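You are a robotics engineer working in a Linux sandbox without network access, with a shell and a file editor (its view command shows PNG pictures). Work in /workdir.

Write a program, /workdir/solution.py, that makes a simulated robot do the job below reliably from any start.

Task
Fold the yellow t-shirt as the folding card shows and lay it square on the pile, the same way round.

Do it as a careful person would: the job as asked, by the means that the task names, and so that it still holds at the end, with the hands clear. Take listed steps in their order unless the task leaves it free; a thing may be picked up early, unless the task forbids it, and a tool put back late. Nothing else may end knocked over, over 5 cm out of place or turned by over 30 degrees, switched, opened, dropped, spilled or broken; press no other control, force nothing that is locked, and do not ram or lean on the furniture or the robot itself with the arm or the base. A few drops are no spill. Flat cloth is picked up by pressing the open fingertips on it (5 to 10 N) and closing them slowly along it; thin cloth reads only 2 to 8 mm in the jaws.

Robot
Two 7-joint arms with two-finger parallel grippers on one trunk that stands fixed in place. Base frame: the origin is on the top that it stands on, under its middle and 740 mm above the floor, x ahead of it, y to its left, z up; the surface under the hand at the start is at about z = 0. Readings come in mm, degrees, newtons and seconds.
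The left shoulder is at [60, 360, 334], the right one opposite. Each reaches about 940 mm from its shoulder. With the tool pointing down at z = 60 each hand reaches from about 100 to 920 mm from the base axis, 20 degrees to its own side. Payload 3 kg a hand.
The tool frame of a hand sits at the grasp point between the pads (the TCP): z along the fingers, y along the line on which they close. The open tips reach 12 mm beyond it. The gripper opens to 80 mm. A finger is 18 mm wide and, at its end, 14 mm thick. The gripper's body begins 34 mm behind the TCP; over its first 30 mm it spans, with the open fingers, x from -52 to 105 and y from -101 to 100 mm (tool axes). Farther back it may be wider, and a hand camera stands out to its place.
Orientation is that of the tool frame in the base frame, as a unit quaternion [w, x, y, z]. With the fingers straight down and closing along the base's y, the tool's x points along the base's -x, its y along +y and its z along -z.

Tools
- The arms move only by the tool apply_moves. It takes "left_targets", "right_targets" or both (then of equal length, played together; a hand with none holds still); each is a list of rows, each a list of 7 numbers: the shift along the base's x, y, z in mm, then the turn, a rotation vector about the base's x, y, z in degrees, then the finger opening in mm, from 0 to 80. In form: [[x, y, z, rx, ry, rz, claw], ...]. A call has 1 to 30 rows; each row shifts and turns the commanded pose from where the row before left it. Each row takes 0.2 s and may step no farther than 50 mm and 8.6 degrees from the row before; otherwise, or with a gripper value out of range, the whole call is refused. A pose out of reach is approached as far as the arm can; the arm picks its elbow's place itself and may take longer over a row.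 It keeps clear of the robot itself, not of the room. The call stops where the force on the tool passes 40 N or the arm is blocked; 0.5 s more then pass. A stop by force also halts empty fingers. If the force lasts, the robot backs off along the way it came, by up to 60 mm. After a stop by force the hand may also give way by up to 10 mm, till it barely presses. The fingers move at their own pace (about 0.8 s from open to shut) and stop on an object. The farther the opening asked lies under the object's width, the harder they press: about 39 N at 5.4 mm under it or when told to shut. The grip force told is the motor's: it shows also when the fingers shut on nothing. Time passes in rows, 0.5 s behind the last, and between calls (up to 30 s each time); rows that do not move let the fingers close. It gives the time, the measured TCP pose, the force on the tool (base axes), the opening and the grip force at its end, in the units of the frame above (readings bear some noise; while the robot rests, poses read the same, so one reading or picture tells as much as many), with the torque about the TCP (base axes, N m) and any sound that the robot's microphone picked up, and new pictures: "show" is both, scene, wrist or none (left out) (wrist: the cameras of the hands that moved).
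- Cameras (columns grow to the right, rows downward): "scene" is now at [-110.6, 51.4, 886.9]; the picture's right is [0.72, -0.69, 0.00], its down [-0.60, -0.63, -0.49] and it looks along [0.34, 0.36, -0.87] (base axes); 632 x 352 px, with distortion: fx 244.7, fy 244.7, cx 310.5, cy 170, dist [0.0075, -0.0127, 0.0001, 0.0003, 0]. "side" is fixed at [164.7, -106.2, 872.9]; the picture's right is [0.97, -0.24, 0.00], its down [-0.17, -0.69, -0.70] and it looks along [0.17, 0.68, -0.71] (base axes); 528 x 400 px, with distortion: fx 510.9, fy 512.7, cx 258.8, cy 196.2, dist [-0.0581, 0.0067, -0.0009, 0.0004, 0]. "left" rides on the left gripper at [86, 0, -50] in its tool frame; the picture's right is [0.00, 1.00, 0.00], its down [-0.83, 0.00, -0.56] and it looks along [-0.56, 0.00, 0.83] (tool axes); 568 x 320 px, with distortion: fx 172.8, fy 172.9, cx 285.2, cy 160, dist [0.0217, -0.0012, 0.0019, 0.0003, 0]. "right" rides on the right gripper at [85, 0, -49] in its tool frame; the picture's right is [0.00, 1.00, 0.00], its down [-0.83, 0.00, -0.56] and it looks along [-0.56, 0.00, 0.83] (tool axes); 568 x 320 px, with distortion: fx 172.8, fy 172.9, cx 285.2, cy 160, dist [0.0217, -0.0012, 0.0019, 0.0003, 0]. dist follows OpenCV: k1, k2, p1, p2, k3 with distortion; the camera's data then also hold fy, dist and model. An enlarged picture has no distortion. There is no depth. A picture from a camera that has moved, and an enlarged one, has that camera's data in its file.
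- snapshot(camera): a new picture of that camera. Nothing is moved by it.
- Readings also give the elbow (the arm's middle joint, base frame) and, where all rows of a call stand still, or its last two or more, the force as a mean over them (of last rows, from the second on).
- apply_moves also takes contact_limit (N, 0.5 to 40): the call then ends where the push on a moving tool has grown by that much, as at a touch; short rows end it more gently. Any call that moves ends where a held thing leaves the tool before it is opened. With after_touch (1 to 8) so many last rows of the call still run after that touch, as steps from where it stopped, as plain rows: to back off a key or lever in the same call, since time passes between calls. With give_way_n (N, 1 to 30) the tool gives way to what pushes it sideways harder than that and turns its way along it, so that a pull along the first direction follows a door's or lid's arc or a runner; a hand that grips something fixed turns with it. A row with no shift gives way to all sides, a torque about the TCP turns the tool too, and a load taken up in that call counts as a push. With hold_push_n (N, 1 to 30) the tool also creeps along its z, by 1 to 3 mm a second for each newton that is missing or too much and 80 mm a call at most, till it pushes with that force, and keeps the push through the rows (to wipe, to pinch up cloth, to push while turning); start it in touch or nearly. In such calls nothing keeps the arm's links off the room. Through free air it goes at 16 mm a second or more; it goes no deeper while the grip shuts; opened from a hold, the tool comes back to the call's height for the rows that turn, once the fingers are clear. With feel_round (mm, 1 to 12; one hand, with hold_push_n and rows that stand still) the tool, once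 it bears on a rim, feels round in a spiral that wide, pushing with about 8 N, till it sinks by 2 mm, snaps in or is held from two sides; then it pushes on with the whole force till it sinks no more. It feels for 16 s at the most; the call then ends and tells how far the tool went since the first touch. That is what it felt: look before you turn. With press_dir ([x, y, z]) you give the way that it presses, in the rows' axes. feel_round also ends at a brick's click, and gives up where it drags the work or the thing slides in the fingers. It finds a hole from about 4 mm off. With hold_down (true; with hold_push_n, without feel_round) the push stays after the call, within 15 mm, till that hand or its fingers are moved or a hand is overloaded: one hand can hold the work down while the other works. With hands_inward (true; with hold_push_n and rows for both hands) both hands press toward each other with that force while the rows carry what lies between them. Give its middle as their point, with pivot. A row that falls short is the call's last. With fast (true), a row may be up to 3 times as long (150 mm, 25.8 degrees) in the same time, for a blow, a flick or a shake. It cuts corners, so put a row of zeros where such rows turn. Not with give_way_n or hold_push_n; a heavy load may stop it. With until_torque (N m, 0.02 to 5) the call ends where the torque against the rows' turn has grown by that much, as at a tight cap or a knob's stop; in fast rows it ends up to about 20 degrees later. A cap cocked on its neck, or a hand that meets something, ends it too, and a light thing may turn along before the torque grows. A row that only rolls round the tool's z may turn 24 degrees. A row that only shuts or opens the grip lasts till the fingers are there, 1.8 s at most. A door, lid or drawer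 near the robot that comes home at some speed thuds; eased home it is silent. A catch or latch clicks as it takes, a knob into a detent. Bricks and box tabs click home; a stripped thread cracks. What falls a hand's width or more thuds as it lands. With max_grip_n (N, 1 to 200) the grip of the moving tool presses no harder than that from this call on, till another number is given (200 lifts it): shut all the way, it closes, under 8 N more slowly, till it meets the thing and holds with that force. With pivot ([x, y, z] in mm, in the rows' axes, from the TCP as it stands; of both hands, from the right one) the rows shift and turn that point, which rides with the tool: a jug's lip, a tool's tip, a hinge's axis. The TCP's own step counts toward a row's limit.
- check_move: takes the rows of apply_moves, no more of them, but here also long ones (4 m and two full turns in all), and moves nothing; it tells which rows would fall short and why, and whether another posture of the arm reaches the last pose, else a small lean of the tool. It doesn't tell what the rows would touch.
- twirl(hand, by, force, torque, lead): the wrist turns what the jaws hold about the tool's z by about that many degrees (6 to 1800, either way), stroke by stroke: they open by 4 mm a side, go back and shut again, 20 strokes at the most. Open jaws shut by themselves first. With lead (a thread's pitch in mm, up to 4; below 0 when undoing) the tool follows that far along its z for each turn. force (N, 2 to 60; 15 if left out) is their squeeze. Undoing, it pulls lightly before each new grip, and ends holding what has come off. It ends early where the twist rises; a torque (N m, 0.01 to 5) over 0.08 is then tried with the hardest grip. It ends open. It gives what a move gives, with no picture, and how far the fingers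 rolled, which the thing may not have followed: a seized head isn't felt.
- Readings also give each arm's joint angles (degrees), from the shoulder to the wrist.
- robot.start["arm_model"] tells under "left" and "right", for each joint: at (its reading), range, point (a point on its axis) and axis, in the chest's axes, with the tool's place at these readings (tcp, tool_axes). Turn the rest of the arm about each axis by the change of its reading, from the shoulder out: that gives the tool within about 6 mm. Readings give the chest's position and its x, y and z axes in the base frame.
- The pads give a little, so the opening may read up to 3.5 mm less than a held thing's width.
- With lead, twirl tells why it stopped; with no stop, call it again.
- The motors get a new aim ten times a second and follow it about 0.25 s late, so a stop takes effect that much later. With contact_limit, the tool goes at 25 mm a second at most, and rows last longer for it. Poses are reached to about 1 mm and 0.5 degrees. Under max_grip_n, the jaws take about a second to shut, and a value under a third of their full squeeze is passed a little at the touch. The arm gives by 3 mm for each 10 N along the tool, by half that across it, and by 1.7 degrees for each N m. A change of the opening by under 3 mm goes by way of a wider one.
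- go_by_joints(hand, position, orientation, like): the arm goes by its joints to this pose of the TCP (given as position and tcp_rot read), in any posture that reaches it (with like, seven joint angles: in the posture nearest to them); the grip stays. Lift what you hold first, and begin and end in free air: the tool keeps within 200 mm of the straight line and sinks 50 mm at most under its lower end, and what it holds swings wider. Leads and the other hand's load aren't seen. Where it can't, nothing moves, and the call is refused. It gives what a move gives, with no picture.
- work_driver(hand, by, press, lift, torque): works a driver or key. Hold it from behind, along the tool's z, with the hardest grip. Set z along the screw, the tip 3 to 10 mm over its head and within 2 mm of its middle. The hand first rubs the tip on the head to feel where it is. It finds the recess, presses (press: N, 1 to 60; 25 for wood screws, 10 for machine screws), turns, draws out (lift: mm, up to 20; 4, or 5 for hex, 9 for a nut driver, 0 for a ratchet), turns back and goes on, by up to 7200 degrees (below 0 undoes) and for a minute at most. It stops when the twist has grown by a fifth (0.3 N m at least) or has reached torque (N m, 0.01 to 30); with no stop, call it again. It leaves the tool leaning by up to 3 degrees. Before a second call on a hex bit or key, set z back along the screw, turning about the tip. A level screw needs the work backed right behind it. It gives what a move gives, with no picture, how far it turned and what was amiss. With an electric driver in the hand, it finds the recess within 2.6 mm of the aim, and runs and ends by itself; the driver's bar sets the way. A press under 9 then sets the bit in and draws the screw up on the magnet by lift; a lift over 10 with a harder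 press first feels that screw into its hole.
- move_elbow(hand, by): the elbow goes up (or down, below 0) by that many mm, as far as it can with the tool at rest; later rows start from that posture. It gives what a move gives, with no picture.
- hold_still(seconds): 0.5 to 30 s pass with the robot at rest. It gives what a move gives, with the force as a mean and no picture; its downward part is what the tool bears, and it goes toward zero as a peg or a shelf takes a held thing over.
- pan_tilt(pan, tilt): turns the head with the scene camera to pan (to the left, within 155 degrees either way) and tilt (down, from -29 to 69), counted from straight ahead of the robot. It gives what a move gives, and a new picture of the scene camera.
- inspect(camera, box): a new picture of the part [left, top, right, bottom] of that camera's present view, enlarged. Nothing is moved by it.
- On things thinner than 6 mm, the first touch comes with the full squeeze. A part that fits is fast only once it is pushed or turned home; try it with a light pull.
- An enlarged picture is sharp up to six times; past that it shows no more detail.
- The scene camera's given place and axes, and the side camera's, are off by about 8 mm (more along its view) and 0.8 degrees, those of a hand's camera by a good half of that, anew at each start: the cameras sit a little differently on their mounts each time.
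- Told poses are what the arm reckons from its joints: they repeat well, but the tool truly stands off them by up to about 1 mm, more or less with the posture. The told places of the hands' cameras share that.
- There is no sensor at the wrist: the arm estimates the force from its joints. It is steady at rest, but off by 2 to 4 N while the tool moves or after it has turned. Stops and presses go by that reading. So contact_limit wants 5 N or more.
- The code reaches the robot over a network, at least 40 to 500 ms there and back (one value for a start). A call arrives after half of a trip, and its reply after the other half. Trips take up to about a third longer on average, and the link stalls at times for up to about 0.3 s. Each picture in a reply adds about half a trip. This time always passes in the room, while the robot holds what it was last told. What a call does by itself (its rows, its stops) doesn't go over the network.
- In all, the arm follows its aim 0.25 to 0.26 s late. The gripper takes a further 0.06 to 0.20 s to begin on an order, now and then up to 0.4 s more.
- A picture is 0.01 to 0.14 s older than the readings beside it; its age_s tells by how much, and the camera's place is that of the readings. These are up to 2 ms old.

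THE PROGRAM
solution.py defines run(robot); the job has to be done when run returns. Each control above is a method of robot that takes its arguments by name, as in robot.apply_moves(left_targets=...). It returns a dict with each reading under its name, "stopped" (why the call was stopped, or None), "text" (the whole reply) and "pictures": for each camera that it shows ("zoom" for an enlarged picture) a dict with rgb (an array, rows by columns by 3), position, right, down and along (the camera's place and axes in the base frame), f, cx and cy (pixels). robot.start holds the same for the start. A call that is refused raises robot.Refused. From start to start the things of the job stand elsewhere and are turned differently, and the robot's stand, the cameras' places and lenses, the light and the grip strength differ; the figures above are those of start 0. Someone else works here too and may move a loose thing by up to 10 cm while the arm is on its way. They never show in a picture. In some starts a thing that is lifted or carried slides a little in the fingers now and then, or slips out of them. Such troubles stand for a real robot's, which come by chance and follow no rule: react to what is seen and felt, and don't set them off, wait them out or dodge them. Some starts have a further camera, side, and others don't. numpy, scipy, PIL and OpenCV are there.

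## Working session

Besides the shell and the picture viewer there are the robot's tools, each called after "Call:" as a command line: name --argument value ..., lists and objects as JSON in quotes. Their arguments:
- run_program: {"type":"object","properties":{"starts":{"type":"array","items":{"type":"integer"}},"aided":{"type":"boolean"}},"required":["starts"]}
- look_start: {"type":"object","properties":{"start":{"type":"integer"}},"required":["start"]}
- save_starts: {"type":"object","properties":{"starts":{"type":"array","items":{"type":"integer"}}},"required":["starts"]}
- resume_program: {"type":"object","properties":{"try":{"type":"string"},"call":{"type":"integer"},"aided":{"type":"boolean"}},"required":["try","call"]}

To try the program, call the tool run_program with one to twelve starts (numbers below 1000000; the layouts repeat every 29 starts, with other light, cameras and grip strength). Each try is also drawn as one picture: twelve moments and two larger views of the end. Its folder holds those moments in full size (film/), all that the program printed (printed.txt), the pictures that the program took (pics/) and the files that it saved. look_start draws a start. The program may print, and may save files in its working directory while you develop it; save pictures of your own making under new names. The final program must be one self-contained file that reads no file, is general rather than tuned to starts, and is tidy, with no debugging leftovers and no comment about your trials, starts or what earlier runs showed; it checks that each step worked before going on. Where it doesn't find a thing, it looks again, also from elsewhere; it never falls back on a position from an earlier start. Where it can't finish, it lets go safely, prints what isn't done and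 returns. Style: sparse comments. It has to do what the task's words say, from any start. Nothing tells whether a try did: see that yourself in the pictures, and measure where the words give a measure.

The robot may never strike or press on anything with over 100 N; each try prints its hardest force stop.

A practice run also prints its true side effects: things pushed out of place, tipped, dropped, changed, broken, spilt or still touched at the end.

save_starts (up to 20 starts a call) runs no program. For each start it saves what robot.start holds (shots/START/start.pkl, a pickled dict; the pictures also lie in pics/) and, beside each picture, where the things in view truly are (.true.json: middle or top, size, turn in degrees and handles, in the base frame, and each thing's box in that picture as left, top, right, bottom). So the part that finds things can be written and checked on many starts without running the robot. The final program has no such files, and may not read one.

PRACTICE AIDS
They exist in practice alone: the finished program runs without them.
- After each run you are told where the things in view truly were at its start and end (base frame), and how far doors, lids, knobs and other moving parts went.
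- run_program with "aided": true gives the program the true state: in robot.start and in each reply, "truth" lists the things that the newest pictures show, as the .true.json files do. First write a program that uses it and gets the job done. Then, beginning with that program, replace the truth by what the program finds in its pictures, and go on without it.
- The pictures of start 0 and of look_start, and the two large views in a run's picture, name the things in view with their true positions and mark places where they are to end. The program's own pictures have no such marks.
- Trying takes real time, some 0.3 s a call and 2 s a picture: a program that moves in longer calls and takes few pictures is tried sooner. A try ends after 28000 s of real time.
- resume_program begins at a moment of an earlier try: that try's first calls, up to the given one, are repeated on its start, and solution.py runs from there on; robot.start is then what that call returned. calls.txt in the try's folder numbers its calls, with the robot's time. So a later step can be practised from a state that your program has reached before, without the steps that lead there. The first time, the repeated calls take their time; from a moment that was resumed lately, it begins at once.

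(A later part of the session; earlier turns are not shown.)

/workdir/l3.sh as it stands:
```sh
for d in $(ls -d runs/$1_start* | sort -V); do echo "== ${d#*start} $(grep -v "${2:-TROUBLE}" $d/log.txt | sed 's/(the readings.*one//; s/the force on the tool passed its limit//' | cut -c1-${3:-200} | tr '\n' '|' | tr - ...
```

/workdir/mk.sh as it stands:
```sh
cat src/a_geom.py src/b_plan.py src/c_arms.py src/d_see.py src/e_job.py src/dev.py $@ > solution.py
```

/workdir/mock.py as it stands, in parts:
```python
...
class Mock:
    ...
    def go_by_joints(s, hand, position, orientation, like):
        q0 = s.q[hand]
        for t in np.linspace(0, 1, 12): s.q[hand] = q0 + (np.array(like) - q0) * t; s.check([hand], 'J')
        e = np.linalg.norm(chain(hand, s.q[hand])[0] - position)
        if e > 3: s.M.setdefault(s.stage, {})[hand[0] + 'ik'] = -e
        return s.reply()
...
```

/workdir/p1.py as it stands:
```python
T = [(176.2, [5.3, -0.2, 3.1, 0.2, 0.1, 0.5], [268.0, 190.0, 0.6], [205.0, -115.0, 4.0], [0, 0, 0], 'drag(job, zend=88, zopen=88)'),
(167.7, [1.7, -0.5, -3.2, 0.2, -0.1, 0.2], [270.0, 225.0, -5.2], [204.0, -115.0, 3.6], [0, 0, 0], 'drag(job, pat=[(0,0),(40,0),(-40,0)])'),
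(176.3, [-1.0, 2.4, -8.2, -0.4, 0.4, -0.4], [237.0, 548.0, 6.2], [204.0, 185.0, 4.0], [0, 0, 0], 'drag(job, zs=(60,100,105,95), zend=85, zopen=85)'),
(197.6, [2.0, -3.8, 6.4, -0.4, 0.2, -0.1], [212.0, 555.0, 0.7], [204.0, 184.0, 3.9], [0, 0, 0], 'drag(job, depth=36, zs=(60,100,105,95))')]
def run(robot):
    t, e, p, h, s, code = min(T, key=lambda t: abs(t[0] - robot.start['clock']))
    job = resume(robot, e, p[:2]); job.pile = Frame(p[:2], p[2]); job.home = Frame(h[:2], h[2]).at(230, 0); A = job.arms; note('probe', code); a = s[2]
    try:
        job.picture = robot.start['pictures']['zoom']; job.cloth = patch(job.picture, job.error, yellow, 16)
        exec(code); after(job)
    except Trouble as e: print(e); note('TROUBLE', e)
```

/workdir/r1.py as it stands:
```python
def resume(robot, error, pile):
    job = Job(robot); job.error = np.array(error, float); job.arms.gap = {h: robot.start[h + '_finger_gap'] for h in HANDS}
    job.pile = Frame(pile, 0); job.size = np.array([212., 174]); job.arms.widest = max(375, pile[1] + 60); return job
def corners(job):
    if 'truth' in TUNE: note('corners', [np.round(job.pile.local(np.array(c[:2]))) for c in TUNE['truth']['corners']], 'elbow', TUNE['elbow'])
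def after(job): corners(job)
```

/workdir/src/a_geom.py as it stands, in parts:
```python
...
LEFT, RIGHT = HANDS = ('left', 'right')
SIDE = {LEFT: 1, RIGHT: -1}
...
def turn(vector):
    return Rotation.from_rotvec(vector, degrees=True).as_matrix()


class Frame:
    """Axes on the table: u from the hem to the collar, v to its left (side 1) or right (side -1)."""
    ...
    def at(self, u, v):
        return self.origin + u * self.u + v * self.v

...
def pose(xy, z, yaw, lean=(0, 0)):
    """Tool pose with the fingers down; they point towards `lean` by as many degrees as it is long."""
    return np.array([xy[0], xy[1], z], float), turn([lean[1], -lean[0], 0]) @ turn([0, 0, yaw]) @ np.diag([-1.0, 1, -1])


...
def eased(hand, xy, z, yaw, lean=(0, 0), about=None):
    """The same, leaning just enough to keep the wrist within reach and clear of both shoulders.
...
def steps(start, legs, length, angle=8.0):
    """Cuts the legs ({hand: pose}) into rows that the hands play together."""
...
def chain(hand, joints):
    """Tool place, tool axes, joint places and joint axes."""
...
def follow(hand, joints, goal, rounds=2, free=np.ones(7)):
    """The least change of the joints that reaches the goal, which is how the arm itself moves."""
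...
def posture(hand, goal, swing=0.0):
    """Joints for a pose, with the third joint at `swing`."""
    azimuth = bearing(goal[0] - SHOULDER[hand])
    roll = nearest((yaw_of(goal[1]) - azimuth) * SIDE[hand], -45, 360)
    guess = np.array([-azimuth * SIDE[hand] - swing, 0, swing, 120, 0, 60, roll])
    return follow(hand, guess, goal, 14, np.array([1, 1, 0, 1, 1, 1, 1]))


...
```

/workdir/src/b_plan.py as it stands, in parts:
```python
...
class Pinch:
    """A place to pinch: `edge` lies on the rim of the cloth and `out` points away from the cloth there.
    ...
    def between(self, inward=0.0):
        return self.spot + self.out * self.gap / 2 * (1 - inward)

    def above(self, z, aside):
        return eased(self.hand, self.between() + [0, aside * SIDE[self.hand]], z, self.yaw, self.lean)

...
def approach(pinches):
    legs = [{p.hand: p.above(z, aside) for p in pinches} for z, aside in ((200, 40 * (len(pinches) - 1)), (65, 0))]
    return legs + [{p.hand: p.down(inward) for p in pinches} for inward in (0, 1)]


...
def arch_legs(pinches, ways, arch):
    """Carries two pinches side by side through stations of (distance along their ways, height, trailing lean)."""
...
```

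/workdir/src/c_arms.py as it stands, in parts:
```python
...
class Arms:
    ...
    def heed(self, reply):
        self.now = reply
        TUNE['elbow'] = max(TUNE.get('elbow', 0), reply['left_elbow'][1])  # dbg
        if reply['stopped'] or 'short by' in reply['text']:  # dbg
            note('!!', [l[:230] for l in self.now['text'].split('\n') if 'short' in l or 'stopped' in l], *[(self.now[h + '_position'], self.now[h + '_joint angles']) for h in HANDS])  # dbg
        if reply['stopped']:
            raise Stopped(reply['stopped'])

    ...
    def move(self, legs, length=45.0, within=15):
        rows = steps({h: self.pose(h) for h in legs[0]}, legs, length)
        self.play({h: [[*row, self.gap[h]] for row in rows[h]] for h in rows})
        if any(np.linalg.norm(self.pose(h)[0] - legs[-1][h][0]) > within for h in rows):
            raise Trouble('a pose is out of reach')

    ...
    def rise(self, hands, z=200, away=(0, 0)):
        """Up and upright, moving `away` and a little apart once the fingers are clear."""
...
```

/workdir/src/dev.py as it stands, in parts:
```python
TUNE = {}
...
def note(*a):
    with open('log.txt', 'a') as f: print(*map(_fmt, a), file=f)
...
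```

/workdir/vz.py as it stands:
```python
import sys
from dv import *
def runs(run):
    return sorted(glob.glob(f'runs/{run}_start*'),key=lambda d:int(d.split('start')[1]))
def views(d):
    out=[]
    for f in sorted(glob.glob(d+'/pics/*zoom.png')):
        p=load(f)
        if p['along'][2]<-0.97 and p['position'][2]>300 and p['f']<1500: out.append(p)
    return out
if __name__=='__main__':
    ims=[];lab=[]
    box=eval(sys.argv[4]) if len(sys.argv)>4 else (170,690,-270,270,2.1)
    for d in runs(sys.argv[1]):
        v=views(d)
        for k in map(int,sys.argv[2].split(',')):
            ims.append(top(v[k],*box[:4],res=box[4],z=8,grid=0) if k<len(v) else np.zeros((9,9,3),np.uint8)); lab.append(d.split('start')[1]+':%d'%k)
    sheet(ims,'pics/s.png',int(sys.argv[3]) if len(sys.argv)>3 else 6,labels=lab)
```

View /workdir/runs/052_start7/film.png

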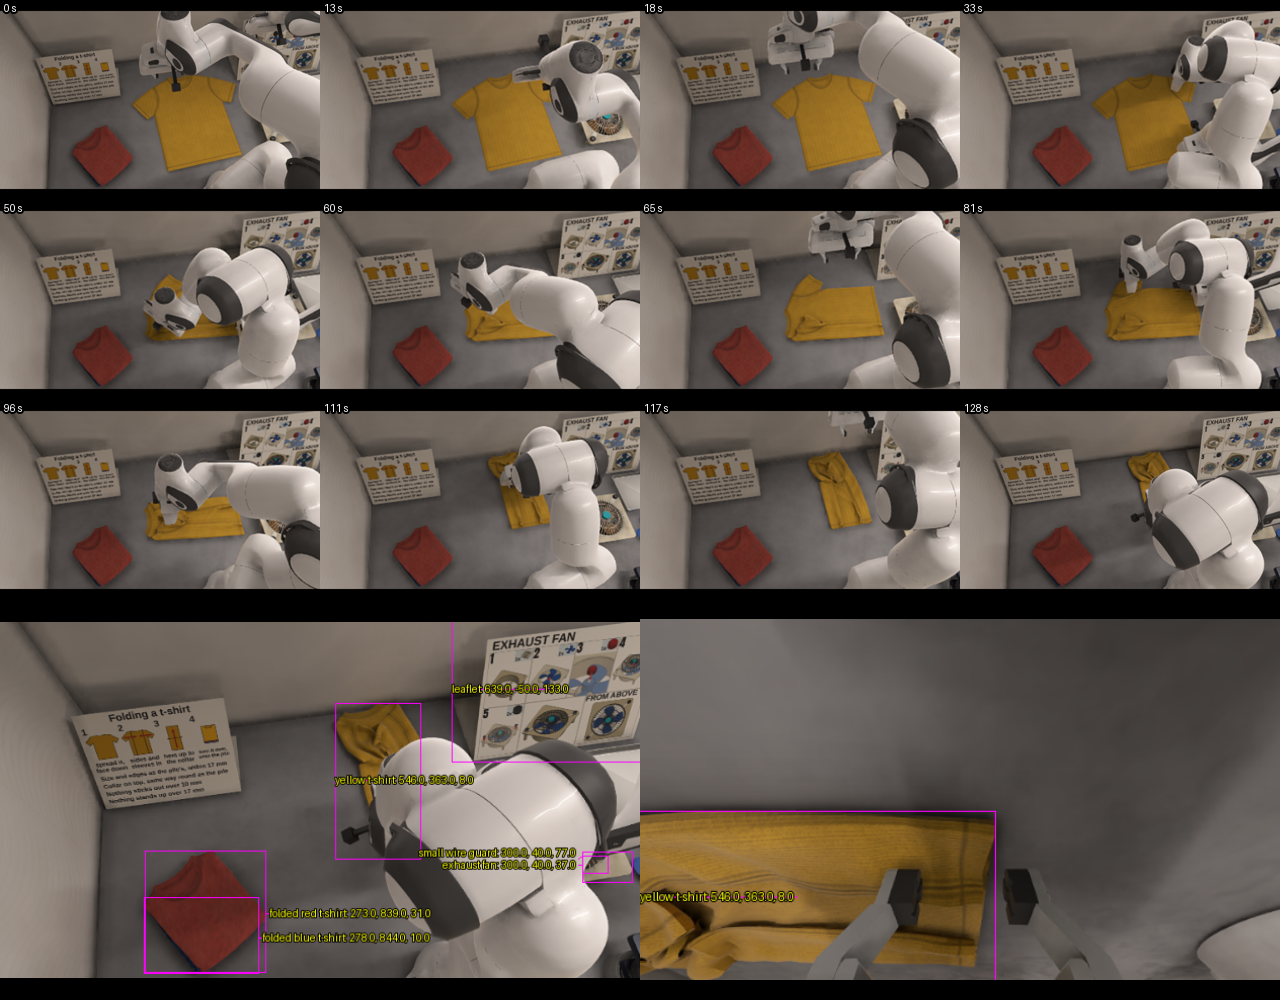

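```bash
cd /workdir; cat > h2.py <<'E'
def jj(A, tag): note(tag, *[(np.round(A.pose(h)[0]), np.round(A.now[h + '_joint angles'])) for h in HANDS])
def probe(job, a):
    A = job.arms; A.widest = 844
    for x, y, sw in [(329, 333, 0), (329, 333, -15), (329, 333, 15), (345, 333, 0)]:
        f = Frame([x, y], 6.3); note('--', x, y, sw)
        P = [Pinch(h, f.at(0, 75 * SIDE[h]), -f.u, 6.3 - 90 * SIDE[h], 34, 6, lean=2) for h in HANDS]
        L = approach(P)
        try:
            for h in HANDS:
                pl, ax = L[0][h]; like = posture(h, (pl, ax), sw if h == LEFT else 0)
                A.heed(job.robot.go_by_joints(hand=h, position=pl.tolist(), like=like.tolist(), orientation=np.roll(Rotation.from_matrix(ax).as_quat(), 1).tolist())); jj(A, 'go')
            for z, aside in ((160, 28), (120, 16), (80, 4), (45, 0)):
                A.move([{p.hand: p.above(z, aside) if z > 50 else eased(p.hand, p.between(), 45, p.yaw, p.lean, about=p.out) for p in P}]); jj(A, z)
            for far in (-30, -60, -90, -110):
                A.move(arch_legs(P, [f.u] * 2, [(far, 60, 0)])); jj(A, far)
        except Exception as e: note('E', e)
        A.rise(HANDS, 220, away=(60, 0))
E
python rb.py h2.py '052_start0 slid probe(job,a)'
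```

```text
052_start0 call 46 115.2
```

Call:
resume_program --try "052_start0" --call 46

```text
start 0: the program ran to its end; ended at 192 s after 45 calls; force stops 0; side effects: none; picture: runs/053_start0/film.png
truly, at the start (base frame, mm): yellow t-shirt middle [436.0, 451.0, 2.0], its own corners (two of the hem, then the upper outer ends) [[193.0, 600.0, 2.0], [217.0, 268.0, 2.0], [568.0, 207.0, 3.0], [533.0, 710.0, 3.0]], the middle of its top edge [638.0, 465.0, 2.0], 100% lying open; leaflet middle [689.0, -50.0, 133.0], turned -90.0 degrees; black thumb nut middle [436.0, -46.0, 70.0], turned -90.0 degrees; small wire guard middle [350.0, 40.0, 77.0], turned -90.0 degrees; spinner nut middle [350.0, 40.0, 61.0], turned -90.0 degrees; cracked propeller middle [350.0, 40.0, 40.0], turned -70.0 degrees; exhaust fan middle [350.0, 40.0, 37.0], turned -90.0 degrees; black thumb nut middle [264.0, 126.0, 70.0], turned -90.0 degrees; scrap tray middle [472.0, -200.0, 13.0], turned -90.0 degrees
truly, at the end (base frame, mm): yellow t-shirt middle [547.0, 358.0, 8.0], its own corners (two of the hem, then the upper outer ends) [[342.0, 292.0, 13.0], [328.0, 366.0, 9.0], [660.0, 360.0, 5.0], [631.0, 388.0, 29.0]], the middle of its top edge [735.0, 395.0, 2.0], 53% lying open; black thumb nut middle [264.0, 126.0, 70.0], turned -90.0 degrees; small wire guard middle [350.0, 40.0, 77.0], turned -90.0 degrees; spinner nut middle [350.0, 40.0, 61.0], turned -90.0 degrees; cracked propeller middle [350.0, 40.0, 40.0], turned -70.0 degrees; exhaust fan middle [350.0, 40.0, 37.0], turned -90.0 degrees; black thumb nut middle [436.0, -46.0, 70.0], turned -90.0 degrees; folded red t-shirt middle [275.0, 783.0, 31.0], turned -83.0 degrees; folded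 blue t-shirt middle [287.0, 792.0, 10.0], turned -85.0 degrees
```

```bash
cd /workdir; cat runs/053_start0/log.txt | cut -c1-260 | sed 's/\.0\b//g'
```

```text
probe probe(job,a)
-- 329 333 0
go [[334 449 200] [-17 -31 -2 170 -1 48 -101]] [[400 -430 400] [-12 -39 0 144 0 74 -12]]
go [[335 449 200] [-17 -31 -2 170 -1 48 -101]] [[351 221 200] [62 25 2 104 -3 50 -30]]
160 [[335 437 161] [-15 -22 -1 169 -0 43 -100]] [[352 232 161] [62 30 2 102 -4 46 -30]]
120 [[335 425 119] [-14 -12 0 169 1 36 -98]] [[351 244 120] [62 36 3 100 -4 44 -28]]
80 [[335 414 80] [66 -29 -93 165 -53 40 -59]] [[352 255 79] [63 42 2 97 -5 41 -28]]
!! [left hand out of reach, approached as far as the arm can: row 3 (row 3: the arm would meet the robot's body; short by 10 mm and 5 degrees)] [[335 410 56] [90 -11.1 -115 173 -21 6.9 -88]] [[352 260 46] [63 46 2.1 94 -5.6 39 -27]]
45 [[335 410 56] [90 -11 -115 173 -21 7 -88]] [[352 260 46] [63 46 2 94 -6 39 -27]]
-30 [[324 408 59] [91 -7 -108 169 -18 24 -82]] [[341 259 59] [62 44 4 96 -4 39 -29]]
-60 [[295 405 60] [82 -9 -100 168 -17 34 -84]] [[311 255 60] [64 42 4 100 -4 38 -26]]
-90 [[266 401 60] [85 -10 -104 168 -18 42 -83]] [[283 252 60] [65 40 5 104 -4 36 -24]]
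-110 [[244 399 60] [83 -10 -102 169 -17 44 -84]] [[261 251 61] [65 38 7 107 -0 33 -26]]
-- 329 333 -15
go [[335 449 200] [-5 -32 -16 170 -11 48 -94]] [[321 215 219] [61 21 5 107 -2 52 -30]]
go [[335 449 200] [-5 -32 -16 170 -11 48 -94]] [[351 220 200] [62 25 2 104 -3 49 -31]]
160 [[335 437 160] [-2 -23 -16 169 -9 43 -93]] [[351 232 161] [62 30 2 103 -4 46 -30]]
120 [[334 425 120] [1 -13 -16 169 -6 36 -93]] [[351 244 119] [62 36 2 100 -4 43 -29]]
80 [[335 413 80] [66 -27 -93 166 -52 38 -60]] [[351 256 80] [63 42 2 96 -5 41 -28]]
!! [left hand out of reach, approached as far as the arm can: row 3 (row 3: the arm would meet the robot's body; short by 5 mm and 3 degrees)] [[335 410 50] [96 -12.9 -123 174 -22 3.5 -89]] [[351 260 45] [63 46 2 94 -5 39 -27]]
45 [[335 410 50] [96 -13 -123 174 -22 4 -89]] [[351 260 45] [63 46 2 94 -5 39 -27]]
-30 [[324 408 61] [90 -6 -106 169 -14 24 -85]] [[342 259 61] [62 44 4 96 -4 40 -29]]
-60 [[295 404 60] [84 -9 -101 169 -17 34 -83]] [[311 255 60] [64 42 4 100 -4 38 -26]]
-90 [[266 402 59] [85 -11 -104 168 -18 42 -83]] [[282 252 60] [66 40 5 104 -4 36 -24]]
-110 [[245 400 60] [84 -11 -103 169 -17 44 -84]] [[262 250 61] [63 38 8 107 -1 33 -26]]
-- 329 333 15
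go [[335 449 200] [-31 -32 15 170 11 48 -110]] [[321 215 219] [61 21 5 107 -2 52 -29]]
go [[335 449 200] [-31 -32 15 170 11 48 -110]] [[351 220 200] [60 25 4 104 -4 50 -30]]
160 [[334 437 160] [-31 -23 18 169 11 43 -107]] [[351 232 160] [62 30 2 103 -4 46 -30]]
120 [[336 426 120] [-20 -12 8 169 3 36 -100]] [[351 244 120] [63 36 2 100 -4 44 -28]]
80 [[334 413 80] [66 -27 -92 166 -51 39 -59]] [[351 256 80] [63 42 2 96 -4 41 -29]]
!! [left hand out of reach, approached as far as the arm can: row 3 (row 3: the arm would meet the robot's body; short by 10 mm and 5 degrees)] [[334 410 56] [88 -11.5 -114 173 -21 7.7 -88]] [[351 260 45] [64 46 1.8 95 -4.7 38 -28]]
45 [[334 410 56] [88 -12 -114 173 -21 8 -88]] [[351 260 45] [64 46 2 95 -5 38 -28]]
-30 [[325 408 60] [89 -7 -106 169 -19 24 -82]] [[341 258 60] [62 44 3 96 -3 39 -29]]
-60 [[295 405 60] [82 -9 -100 169 -18 34 -83]] [[312 255 59] [64 42 4 100 -4 37 -26]]
-90 [[265 402 60] [85 -11 -104 168 -18 42 -82]] [[281 253 61] [66 40 4 104 -4 36 -24]]
-110 [[245 399 60] [84 -11 -104 169 -18 45 -83]] [[262 250 60] [64 39 8 107 -0 34 -26]]
-- 345 333 0
go [[351 449 200] [-16 -30 -1 170 -0 43 -101]] [[322 215 219] [62 21 4 107 -2 52 -30]]
go [[351 449 200] [-16 -30 -1 170 -0 43 -101]] [[368 220 200] [60 26 3 103 -4 50 -32]]
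160 [[350 437 160] [-14 -22 -0 170 0 37 -99]] [[367 232 160] [60 31 3 101 -5 47 -30]]
120 [[351 425 120] [-14 -12 1 169 0 30 -96]] [[367 245 121] [62 37 2 98 -4 44 -30]]
80 [[351 413 80] [68 -25 -94 165 -54 34 -58]] [[366 256 78] [62 43 2 95 -4 42 -30]]
45 [[351 409 45] [129 -12 -156 166 -71 4 -40]] [[368 261 45] [63 47 1 92 -4 40 -30]]
-30 [[340 408 59] [99 -7 -116 169 -17 20 -83]] [[357 258 60] [61 45 3 94 -2 40 -30]]
-60 [[311 405 60] [78 -20 -101 167 -40 35 -67]] [[327 256 61] [63 42 4 98 -3 39 -28]]
-90 [[281 402 61] [76 -21 -100 167 -37 43 -69]] [[298 252 60] [66 40 3 102 -4 36 -25]]
-110 [[262 399 60] [76 -22 -101 168 -36 47 -70]] [[278 250 59] [64 39 6 105 -2 35 -26]]
```

```bash
cd /workdir; cat > m7.py <<'E'
exec(open('off.py').read())
for q in ([-14,-12,0,169,1,36,-98],[66,-29,-93,165,-53,40,-59],[90,-11,-115,173,-21,7,-88],[129,-12,-156,166,-71,4,-40],[109,-25,-142,161,-101,14,-19],[6,19,5,161,95,-1,-168],[83,-10,-102,169,-17,44,-84],[17,16,-12,169,-25,-7,-59]):
    p,R,P,A=chain(LEFT,np.array(q,float)); print(q,'tcp',p,'elbow',P[3],'wrist',P[4],'j6axis',np.round(A[5]*100))
E
python m7.py
```

```text
[-14, -12, 0, 169, 1, 36, -98] tcp [332. 427. 118.] elbow [ 75. 364. 660.] wrist [294. 418. 339.] j6axis [-26.  97.  -1.]
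[66, -29, -93, 165, -53, 40, -59] tcp [338. 414.  81.] elbow [ 71. 537. 608.] wrist [300. 462. 298.] j6axis [ 41.  90. -13.]
[90, -11, -115, 173, -21, 7, -88] tcp [337. 413.  56.] elbow [135. 455. 638.] wrist [251. 437. 263.] j6axis [ -7.  99. -15.]
[129, -12, -156, 166, -71, 4, -40] tcp [351. 405.  45.] elbow [174. 447. 627.] wrist [280. 466. 250.] j6axis [69. 73.  2.]
[109, -25, -142, 161, -101, 14, -19] tcp [334. 407.  15.] elbow [171. 525. 593.] wrist [290. 487. 221.] j6axis [91. 42.  3.]
[6, 19, 5, 161, 95, -1, -168] tcp [327. 393.  14.] elbow [239. 334. 606.] wrist [318. 308. 222.] j6axis [-100.   10.    0.]
[83, -10, -102, 169, -17, 44, -84] tcp [248. 401.  61.] elbow [131. 441. 642.] wrist [285. 429. 281.] j6axis [ -4.  99. -12.]
[17, 16, -12, 169, -25, -7, -59] tcp [357. 302.  22.] elbow [222. 328. 616.] wrist [275. 346. 227.] j6axis [51. 86.  2.]
```

```bash
cd /workdir; cat > h2.py <<'E'
def jj(A, tag): note(tag, np.round(A.pose(LEFT)[0]), np.round(A.now['left_joint angles']), np.round(chain(LEFT, np.array(A.now['left_joint angles']))[2][4]))
def probe(job, a):
    A = job.arms; A.widest = 844
    for x, y, sw, ap in [(329, 333, -60, 0), (329, 333, -75, 0), (329, 333, 0, 13), (329, 333, -60, 8), (300, 340, -70, 0), (300, 340, -70, 10), (275, 345, -70, 10)]:
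        f = Frame([x, y], 3); note('--', x, y, sw, ap)
        P = [Pinch(h, f.at(0, 75 * SIDE[h]), -f.u, 3 - 90 * SIDE[h], 34, 6, lean=2) for h in HANDS]
        P[0].lean = P[0].lean - ap * f.v
        L = approach(P)
        try:
            for h in HANDS:
                pl, ax = L[0][h]; like = posture(h, (pl, ax), sw if h == LEFT else 0)
                A.heed(job.robot.go_by_joints(hand=h, position=pl.tolist(), like=like.tolist(), orientation=np.roll(Rotation.from_matrix(ax).as_quat(), 1).tolist()))
            jj(A, 'go')
            A.move(L[1:2]); jj(A, 65)
            A.move([{p.hand: pose(p.between(), 26, p.yaw, p.lean) for p in P}]); jj(A, 26)
            for far in (-20, 245 - 34 - x):
                A.move(arch_legs(P, [f.u] * 2, [(far, 60, 0)])); jj(A, far)
            A.move(arch_legs(P, [f.u] * 2, [(315 - 34 - x, 115, 0), (400 - 34 - x, 150, 5)])); jj(A, 'fw')
        except Exception as e: note('E', e)
        A.rise(HANDS, 220, away=(30, 0))
E
python rb.py h2.py '052_start0 slid probe(job,a)'
```

```text
052_start0 call 46 115.2
```

Call:
resume_program --try "052_start0" --call 46

```text
start 0: the program ran to its end; ended at 155 s after 20 calls; force stops 0; side effects: none; picture: runs/054_start0/film.png
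truly, at the start (base frame, mm): yellow t-shirt middle [436.0, 451.0, 2.0], its own corners (two of the hem, then the upper outer ends) [[193.0, 600.0, 2.0], [217.0, 268.0, 2.0], [568.0, 207.0, 3.0], [533.0, 710.0, 3.0]], the middle of its top edge [638.0, 465.0, 2.0], 100% lying open; leaflet middle [689.0, -50.0, 133.0], turned -90.0 degrees; black thumb nut middle [436.0, -46.0, 70.0], turned -90.0 degrees; small wire guard middle [350.0, 40.0, 77.0], turned -90.0 degrees; spinner nut middle [350.0, 40.0, 61.0], turned -90.0 degrees; cracked propeller middle [350.0, 40.0, 40.0], turned -70.0 degrees; exhaust fan middle [350.0, 40.0, 37.0], turned -90.0 degrees; black thumb nut middle [264.0, 126.0, 70.0], turned -90.0 degrees; scrap tray middle [472.0, -200.0, 13.0], turned -90.0 degrees
truly, at the end (base frame, mm): yellow t-shirt middle [547.0, 358.0, 8.0], its own corners (two of the hem, then the upper outer ends) [[342.0, 292.0, 13.0], [328.0, 366.0, 9.0], [660.0, 360.0, 5.0], [631.0, 388.0, 29.0]], the middle of its top edge [735.0, 395.0, 2.0], 53% lying open; black thumb nut middle [264.0, 126.0, 70.0], turned -90.0 degrees; cracked propeller middle [350.0, 40.0, 40.0], turned -70.0 degrees; exhaust fan middle [350.0, 40.0, 37.0], turned -90.0 degrees; spinner nut middle [350.0, 40.0, 61.0], turned -90.0 degrees; small wire guard middle [350.0, 40.0, 77.0], turned -90.0 degrees; black thumb nut middle [436.0, -46.0, 70.0], turned -90.0 degrees; folded red t-shirt middle [275.0, 783.0, 31.0], turned -83.0 degrees; folded blue t-shirt middle [287.0, 792.0, 10.0], turned -85.0 degrees
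stopped in row 1 (left hand): the arm was blocked (arm near the other arm); the commanded pose is now the measured one
```

```bash
cd /workdir; cat runs/054_start0/log.txt | cut -c1-200 | sed 's/\.0\b//g'
```

```text
probe probe(job,a)
-- 329 333 -60 0
go [339 449 200] [33 -49 -58 166 -45 62 -71] [275 482 413]
65 [339 409 65] [78 -17 -102 167 -44 27 -67] [293 448 282]
26 [340 408 27] [133 -17 -162 162 -92 5 -25] [291 485 233]
-20 [338 408 59] [99 -6 -115 169 -17 19 -87] [286 420 278]
-118 [241 404 60] [78 -22 -104 167 -32 51 -78] [288 454 275]
fw [397 412 150] [52 -28 -71 161 -37 42 -71] [330 452 361]
-- 329 333 -75 0
go [339 448 200] [51 -86 -74 162 -68 94 -53] [287 506 411]
65 [339 408 65] [85 -8 -102 169 -26 21 -79] [288 427 283]
!! [left hand out of reach, approached as far as the arm can: row 1 (row 1: the arm would meet the robot's body; short by 10 mm and 3 degrees)] [[339 409 55] [101 -8.6 -122 169 -33 15.7 -74]] [[34
E a pose is out of reach
-- 329 333 0 13
go [339 449 200] [-22 -30 -2 168 16 49 -121] [271 452 414]
65 [339 408 65] [-99 -36 99 163 73 53 -155] [333 382 288]
26 [339 409 26] [-108 -37 114 163 97 45 -171] [320 369 247]
!! [left hand out of reach, approached as far as the arm can: row 1 (row 1: the arm would meet the other arm; short by 7 mm and 3 degrees)] [[339 409 36] [-104 -36 111 163 89 44 -164]] [[347 258 4
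E a pose is out of reach
!! [left hand out of reach, approached as far as the arm can: row 1 (row 1: the arm would meet the other arm; short by 23 mm and 3 degrees) right hand out of reach, approached as far as the arm ca
TROUBLE stopped in row 1 (left hand): the arm was blocked (arm near the other arm); the commanded pose is now the measured one
```

```bash
cd /workdir; cat > m6.py <<'E'
exec(open('off.py').read()); exec(open('src/b_plan.py').read()); TUNE = {}
for a in sys.argv[1:]:
    x, y, ang = map(float, a.split(',')); f = Frame([x, y], ang); print(a)
    P = [Pinch(h, f.at(0, 75 * SIDE[h]), -f.u, ang - 90 * SIDE[h], 34, 6, lean=2) for h in HANDS]
    legs = approach(P) + arch_legs(P, [f.u] * 2, [(0, 50, 0), (245 - 34 - x, 60, 0), (315 - 34 - x, 115, 0), (400 - 34 - x, 150, 5), (560 - 34 - x, 50, 15)])
    for sw in (-75, -60, -52, -45, 30, 45, 105, 120, 135):
        g = legs[0][LEFT]; q = posture(LEFT, g, sw) if sw < 90 else posture(LEFT, g, sw - 180) * [1, -1, 1, 1, 1, 1, 1] + [-180, 0, 180, 0, 0, 0, 0]; Q = [q]; K = [q]
        for l0, l1 in zip(legs, legs[1:]):
            for r in steps({LEFT: l0[LEFT]}, [{LEFT: l1[LEFT]}], 20)[LEFT]:
                g = g[0] + r[:3], turn(r[3:]) @ g[1]; q = follow(LEFT, q, g, 2); Q.append(q)
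            K.append(q)
        print(sw, K[0], K[2], 'w', chain(LEFT, K[2])[2][4][:2], 'j4', np.array(K)[:, 3], 'end', K[-1][:3])
E
python m6.py 329,340,3 300,345,3 300,225,0
```

```text
329,340,3
-75 [ 54. -99. -75. 161. -73. 107. -51.] [  51.  -94. -117.  166. -119.   86.  -49.] w [263. 470.] j4 [161. 162. 166. 163. 163. 161. 161. 155. 118.] end [  96. -101.  -94.]
-60 [ 33. -51. -60. 165. -47.  64. -71.] [ 107.  -25. -141.  160.  -99.   15.  -25.] w [291. 493.] j4 [165. 166. 160. 158. 165. 168. 167. 161. 123.] end [ 123.  -40. -134.]
-52 [ 26. -43. -52. 166. -39.  57. -77.] [ 146.  -20. -176.  159.  -99.    0.  -19.] w [300. 498.] j4 [166. 170. 159. 158. 168. 169. 167. 161. 123.] end [ 126.  -38. -137.]
-45 [ 20. -39. -45. 167. -32.  54. -82.] [  14.   20.   -7.  159.   99.    2. -178.] w [334. 327.] j4 [167. 169. 159. 158. 168. 169. 169. 163. 123.] end [ 29.  35. -38.]
30 [ -45.  -33.   30.  168.   22.   50. -122.] [ -4.  21. -24. 160. -88.  -9. -26.] w [291. 495.] j4 [168. 169. 160. 159. 168. 169. 167. 161. 123.] end [-53.  38.  43.]
45 [ -58.  -39.   45.  167.   33.   55. -131.] [-38.  20.   7. 159. -99.   1. -19.] w [299. 497.] j4 [167. 170. 159. 158. 168. 169. 167. 161. 123.] end [-54.  38.  43.]
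105 [-126.   99.  105.  161.  -73.  107.  -51.] [-129.   94.   63.  166. -119.   86.  -49.] w [263. 470.] j4 [161. 162. 166. 163. 163. 161. 161. 155. 118.] end [-84. 101.  86.]
120 [-147.   51.  120.  165.  -47.   64.  -71.] [-73.  25.  39. 160. -99.  15. -25.] w [291. 493.] j4 [165. 166. 160. 158. 165. 168. 167. 161. 123.] end [-57.  40.  46.]
135 [-160.   39.  135.  167.  -32.   54.  -82.] [-166.  -20.  173.  159.   99.    2. -178.] w [334. 327.] j4 [167. 169. 159. 158. 168. 169. 169. 163. 123.] end [-151.  -35.  142.]
300,345,3
-75 [  53. -106.  -75.  160.  -70.  116.  -50.] [  31. -100. -124.  168. -114.   85.  -67.] w [218. 500.] j4 [160. 161. 168. 168. 162. 160. 161. 154. 118.] end [  95. -114.  -89.]
-60 [ 31. -53. -60. 165. -44.  71. -74.] [  89.  -31. -140.  165.  -87.    9.  -52.] w [228. 518.] j4 [165. 166. 165. 162. 167. 168. 168. 161. 123.] end [ 125.  -39. -136.]
-52 [ 23. -45. -52. 166. -36.  65. -81.] [ 116.  -21. -154.  173.  -32.   -6.  -94.] w [213. 460.] j4 [166. 169. 173. 174. 169. 169. 169. 162. 124.] end [ 156.  -29. -166.]
-45 [ 17. -41. -45. 167. -30.  61. -86.] [  24.   16.  -27.  165.   93.   21. -182.] w [307. 385.] j4 [167. 169. 165. 160. 168. 168. 169. 162. 122.] end [ 36.  39. -45.]
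30 [ -48.  -35.   30.  168.   20.   58. -125.] [ -69.   21.   42.  175.    6.   -7. -121.] w [227. 422.] j4 [168. 169. 175. 173. 169. 169. 170. 162. 124.] end [ 11.  30. -20.]
45 [ -62.  -41.   45.  167.   31.   62. -134.] [-64.  21.  27. 173. -30.  -6. -95.] w [213. 457.] j4 [167. 169. 173. 174. 169. 169. 169. 162. 124.] end [-21.  29.  11.]
105 [-127.  106.  105.  160.  -70.  116.  -50.] [-149.  100.   56.  168. -114.   85.  -67.] w [218. 500.] j4 [160. 161. 168. 168. 162. 160. 161. 154. 118.] end [-85. 114.  91.]
120 [-149.   53.  120.  165.  -44.   71.  -74.] [-91.  31.  40. 165. -87.   9. -52.] w [228. 518.] j4 [165. 166. 165. 162. 167. 168. 168. 161. 123.] end [-55.  39.  44.]
135 [-163.   41.  135.  167.  -30.   61.  -86.] [-156.  -16.  153.  165.   93.   21. -182.] w [307. 385.] j4 [167. 169. 165. 160. 168. 168. 169. 162. 122.] end [-144.  -39.  135.]
300,225,0
-75 [  80. -111.  -75.  161.  -69.  122.  -24.] [  77.  -99. -118.  170. -125.  103.  -23.] w [272. 344.] j4 [161. 162. 170. 168. 163. 161. 161. 155. 118.] end [ 109. -115.  -89.]
-60 [ 57. -56. -60. 166. -44.  75. -49.] [ 126.  -25. -129.  164.  -97.   29.    1.] w [308. 351.] j4 [166. 165. 164. 161. 166. 168. 168. 161. 123.] end [ 131.  -46. -127.]
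-52 [ 50. -48. -52. 167. -37.  68. -56.] [ 151.  -17. -151.  164.  -95.   18.    3.] w [311. 351.] j4 [167. 169. 164. 160. 169. 169. 168. 161. 124.] end [ 141.  -37. -138.]
-45 [ 44. -43. -45. 168. -31.  65. -61.] [ 49.  19. -16. 173.  32.  -8. -88.] w [219. 267.] j4 [168. 170. 173. 173. 169. 169. 170. 163. 124.] end [ 19.  29. -14.]
30 [ -21.  -37.   30.  169.   19.   60. -101.] [-15.  16.  16. 164. -94.  14.   4.] w [312. 350.] j4 [169. 170. 164. 159. 169. 169. 168. 161. 124.] end [-34.  35.  37.]
45 [ -34.  -43.   45.  168.   30.   65. -110.] [-133.  -19.  167.  172.   39.   -8.  -93.] w [219. 259.] j4 [168. 169. 172. 173. 169. 169. 170. 163. 124.] end [-152.  -30.  158.]
105 [-100.  111.  105.  161.  -69.  122.  -24.] [-103.   99.   62.  170. -125.  103.  -23.] w [272. 344.] j4 [161. 162. 170. 168. 163. 161. 161. 155. 118.] end [-71. 115.  91.]
120 [-123.   56.  120.  166.  -44.   75.  -49.] [-54.  25.  51. 164. -97.  29.   1.] w [308. 351.] j4 [166. 165. 164. 161. 166. 168. 168. 161. 123.] end [-49.  46.  53.]
135 [-136.   43.  135.  168.  -31.   65.  -61.] [-131.  -19.  164.  173.   32.   -8.  -88.] w [219. 267.] j4 [168. 170. 173. 173. 169. 169. 170. 163. 124.] end [-161.  -29.  166.]
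```

```bash
cd /workdir; for d in runs/052_start*; do echo "${d#runs/} $(grep -h '^ready' $d/log.txt | tail -1 | sed 's/.*alpha//') $(grep -h '^placed' $d/log.txt | cut -c7-) | $(grep -h '^after' $d/log.txt| cut -c6-) | $(grep -h '^corners' $d/log.txt | tail -1 | sed 's/corners//;s/elbow.*//')"; done | sed 's/\.0\b//g' | sort -k2 -n; sh l3.sh 052 'mount\|spread\|^pile\|top\|ready\|lower\|^  j\|corners\|placed\|after\|tune\| f ' 110 | grep '== 15\|== 3 '
```

```text
052_start0   |  | 
052_start1   |  | 
052_start7   |  | 
052_start15  95  [-0.1 -14.4] -4.2 [211 203] [[-106 103] [-127 94]] |  [-1.1 -12.4] -3.7 [213 207] [[-107 104] [-127 97]] |  [[-100 88] [-107 -94] [73 -143] [74 103]] 
052_start3  95  [-9.1 5.1] -3.7 [215 180] [[-120 98] [-86 99]] |  [-13.2 8.1] -2.2 [216 183] [[-123 94] [-84 102]] |  [[-121 -87] [82 -82] [89 80] [-98 101]] 
052_start26  100  [-6.5 0.2] -3.9 [215 189] [[-117 100] [-94 103]] |  [-10 2.5] -2.7 [214 190] [[-119 97] [-92 106]] |  [[-117 -93] [84 -86] [90 84] [-105 104]] 
052_start8  100  [2.3 -5.2] -1.2 [213 188] [[-106 109] [-100 91]] |  [2.8 -3.7] -1.2 [214 191] [[-106 110] [-100 92]] |  [[-90 92] [-108 -90] [100 -93] [101 91]] 
052_start18  131  [7.4 1.3] 6.8 [212 197] [[-99 119] [-101 107]] |  [6.9 2.5] 6.4 [214 199] [[-105 119] [-101 108]] |  [[-105 82] [-89 -104] [125 -64] [87 104]] 
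052_start12  134  [8.5 -2.6] 3.3 [212 185] [[-97 116] [-101 94]] |  [6.4 -1.1] 4.8 [212 186] [[-101 116] [-101 97]] |  [[-87 -106] [105 -87] [92 91] [-99 86]] 
052_start27  136  [-2 -4.9] -1.9 [218 192] [[-112 106] [-102 95]] |  [-2.6 -3.2] -1 [218 195] [[-112 106] [-102 95]] |  [[-105 -96] [99 -87] [95 87] [-98 96]] 
052_start21  140  [10.2 -5.5] -5.7 [251 190] [[-112 129] [-106 96]] |  [5 -5.2] -3.4 [255 189] [[-119 128] [-105 91]] |  [[-90 -94] [126 -107] [111 81] [-108 93]] 
052_start25  140  [7.7 -0.9] 0.9 [211 190] [[-98 113] [-97 96]] |  [7.2 -1.2] 1.5 [212 190] [[-99 113] [-97 96]] |  [[-95 -98] [105 -90] [99 97] [-91 90]] 
== 3  shut [3.8 3.8]|half [247 -217] 4.2 442 [258 256 246] 329 330 collar 94|shut [3 3.8]|strip [455 -109] 4.7 430 182 [[176 183 184 184 179]]|slid [-5.2 0.1] 1.8 423 183 [[177 183 183 184 182]]|back 7.5 collar [697 -109]|shut [4.9 3.8]|packet [582 -111] 4.1 231 182 [[231 184]]|shut [7 8.1]|bundle [469 -117] 184 [215 178] [[215 184]]|shut [9.7]|
== 15  shut [3.2 3.2]|half [230 108] 2.4 439 [250 252 249] 325 327 collar 85|shut [3.2 3.2]|strip [448 23] 2.7 428 182 [[173 182 182 181 189]]|back -28 collar [661 33]|shut [3.6 4.4]|packet [544 27] 3.6 228 184 [[228 185]]|shut [6.8 8.4]|bundle [437 12.9] 183 [204 174] [[204 181]]|shut [8.4]|
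```

```bash
cd /workdir; python vs.py 052 15,3,8 strip,packet,bundle,ready,placed 5 300 && echo ok
```

```text
ok
```

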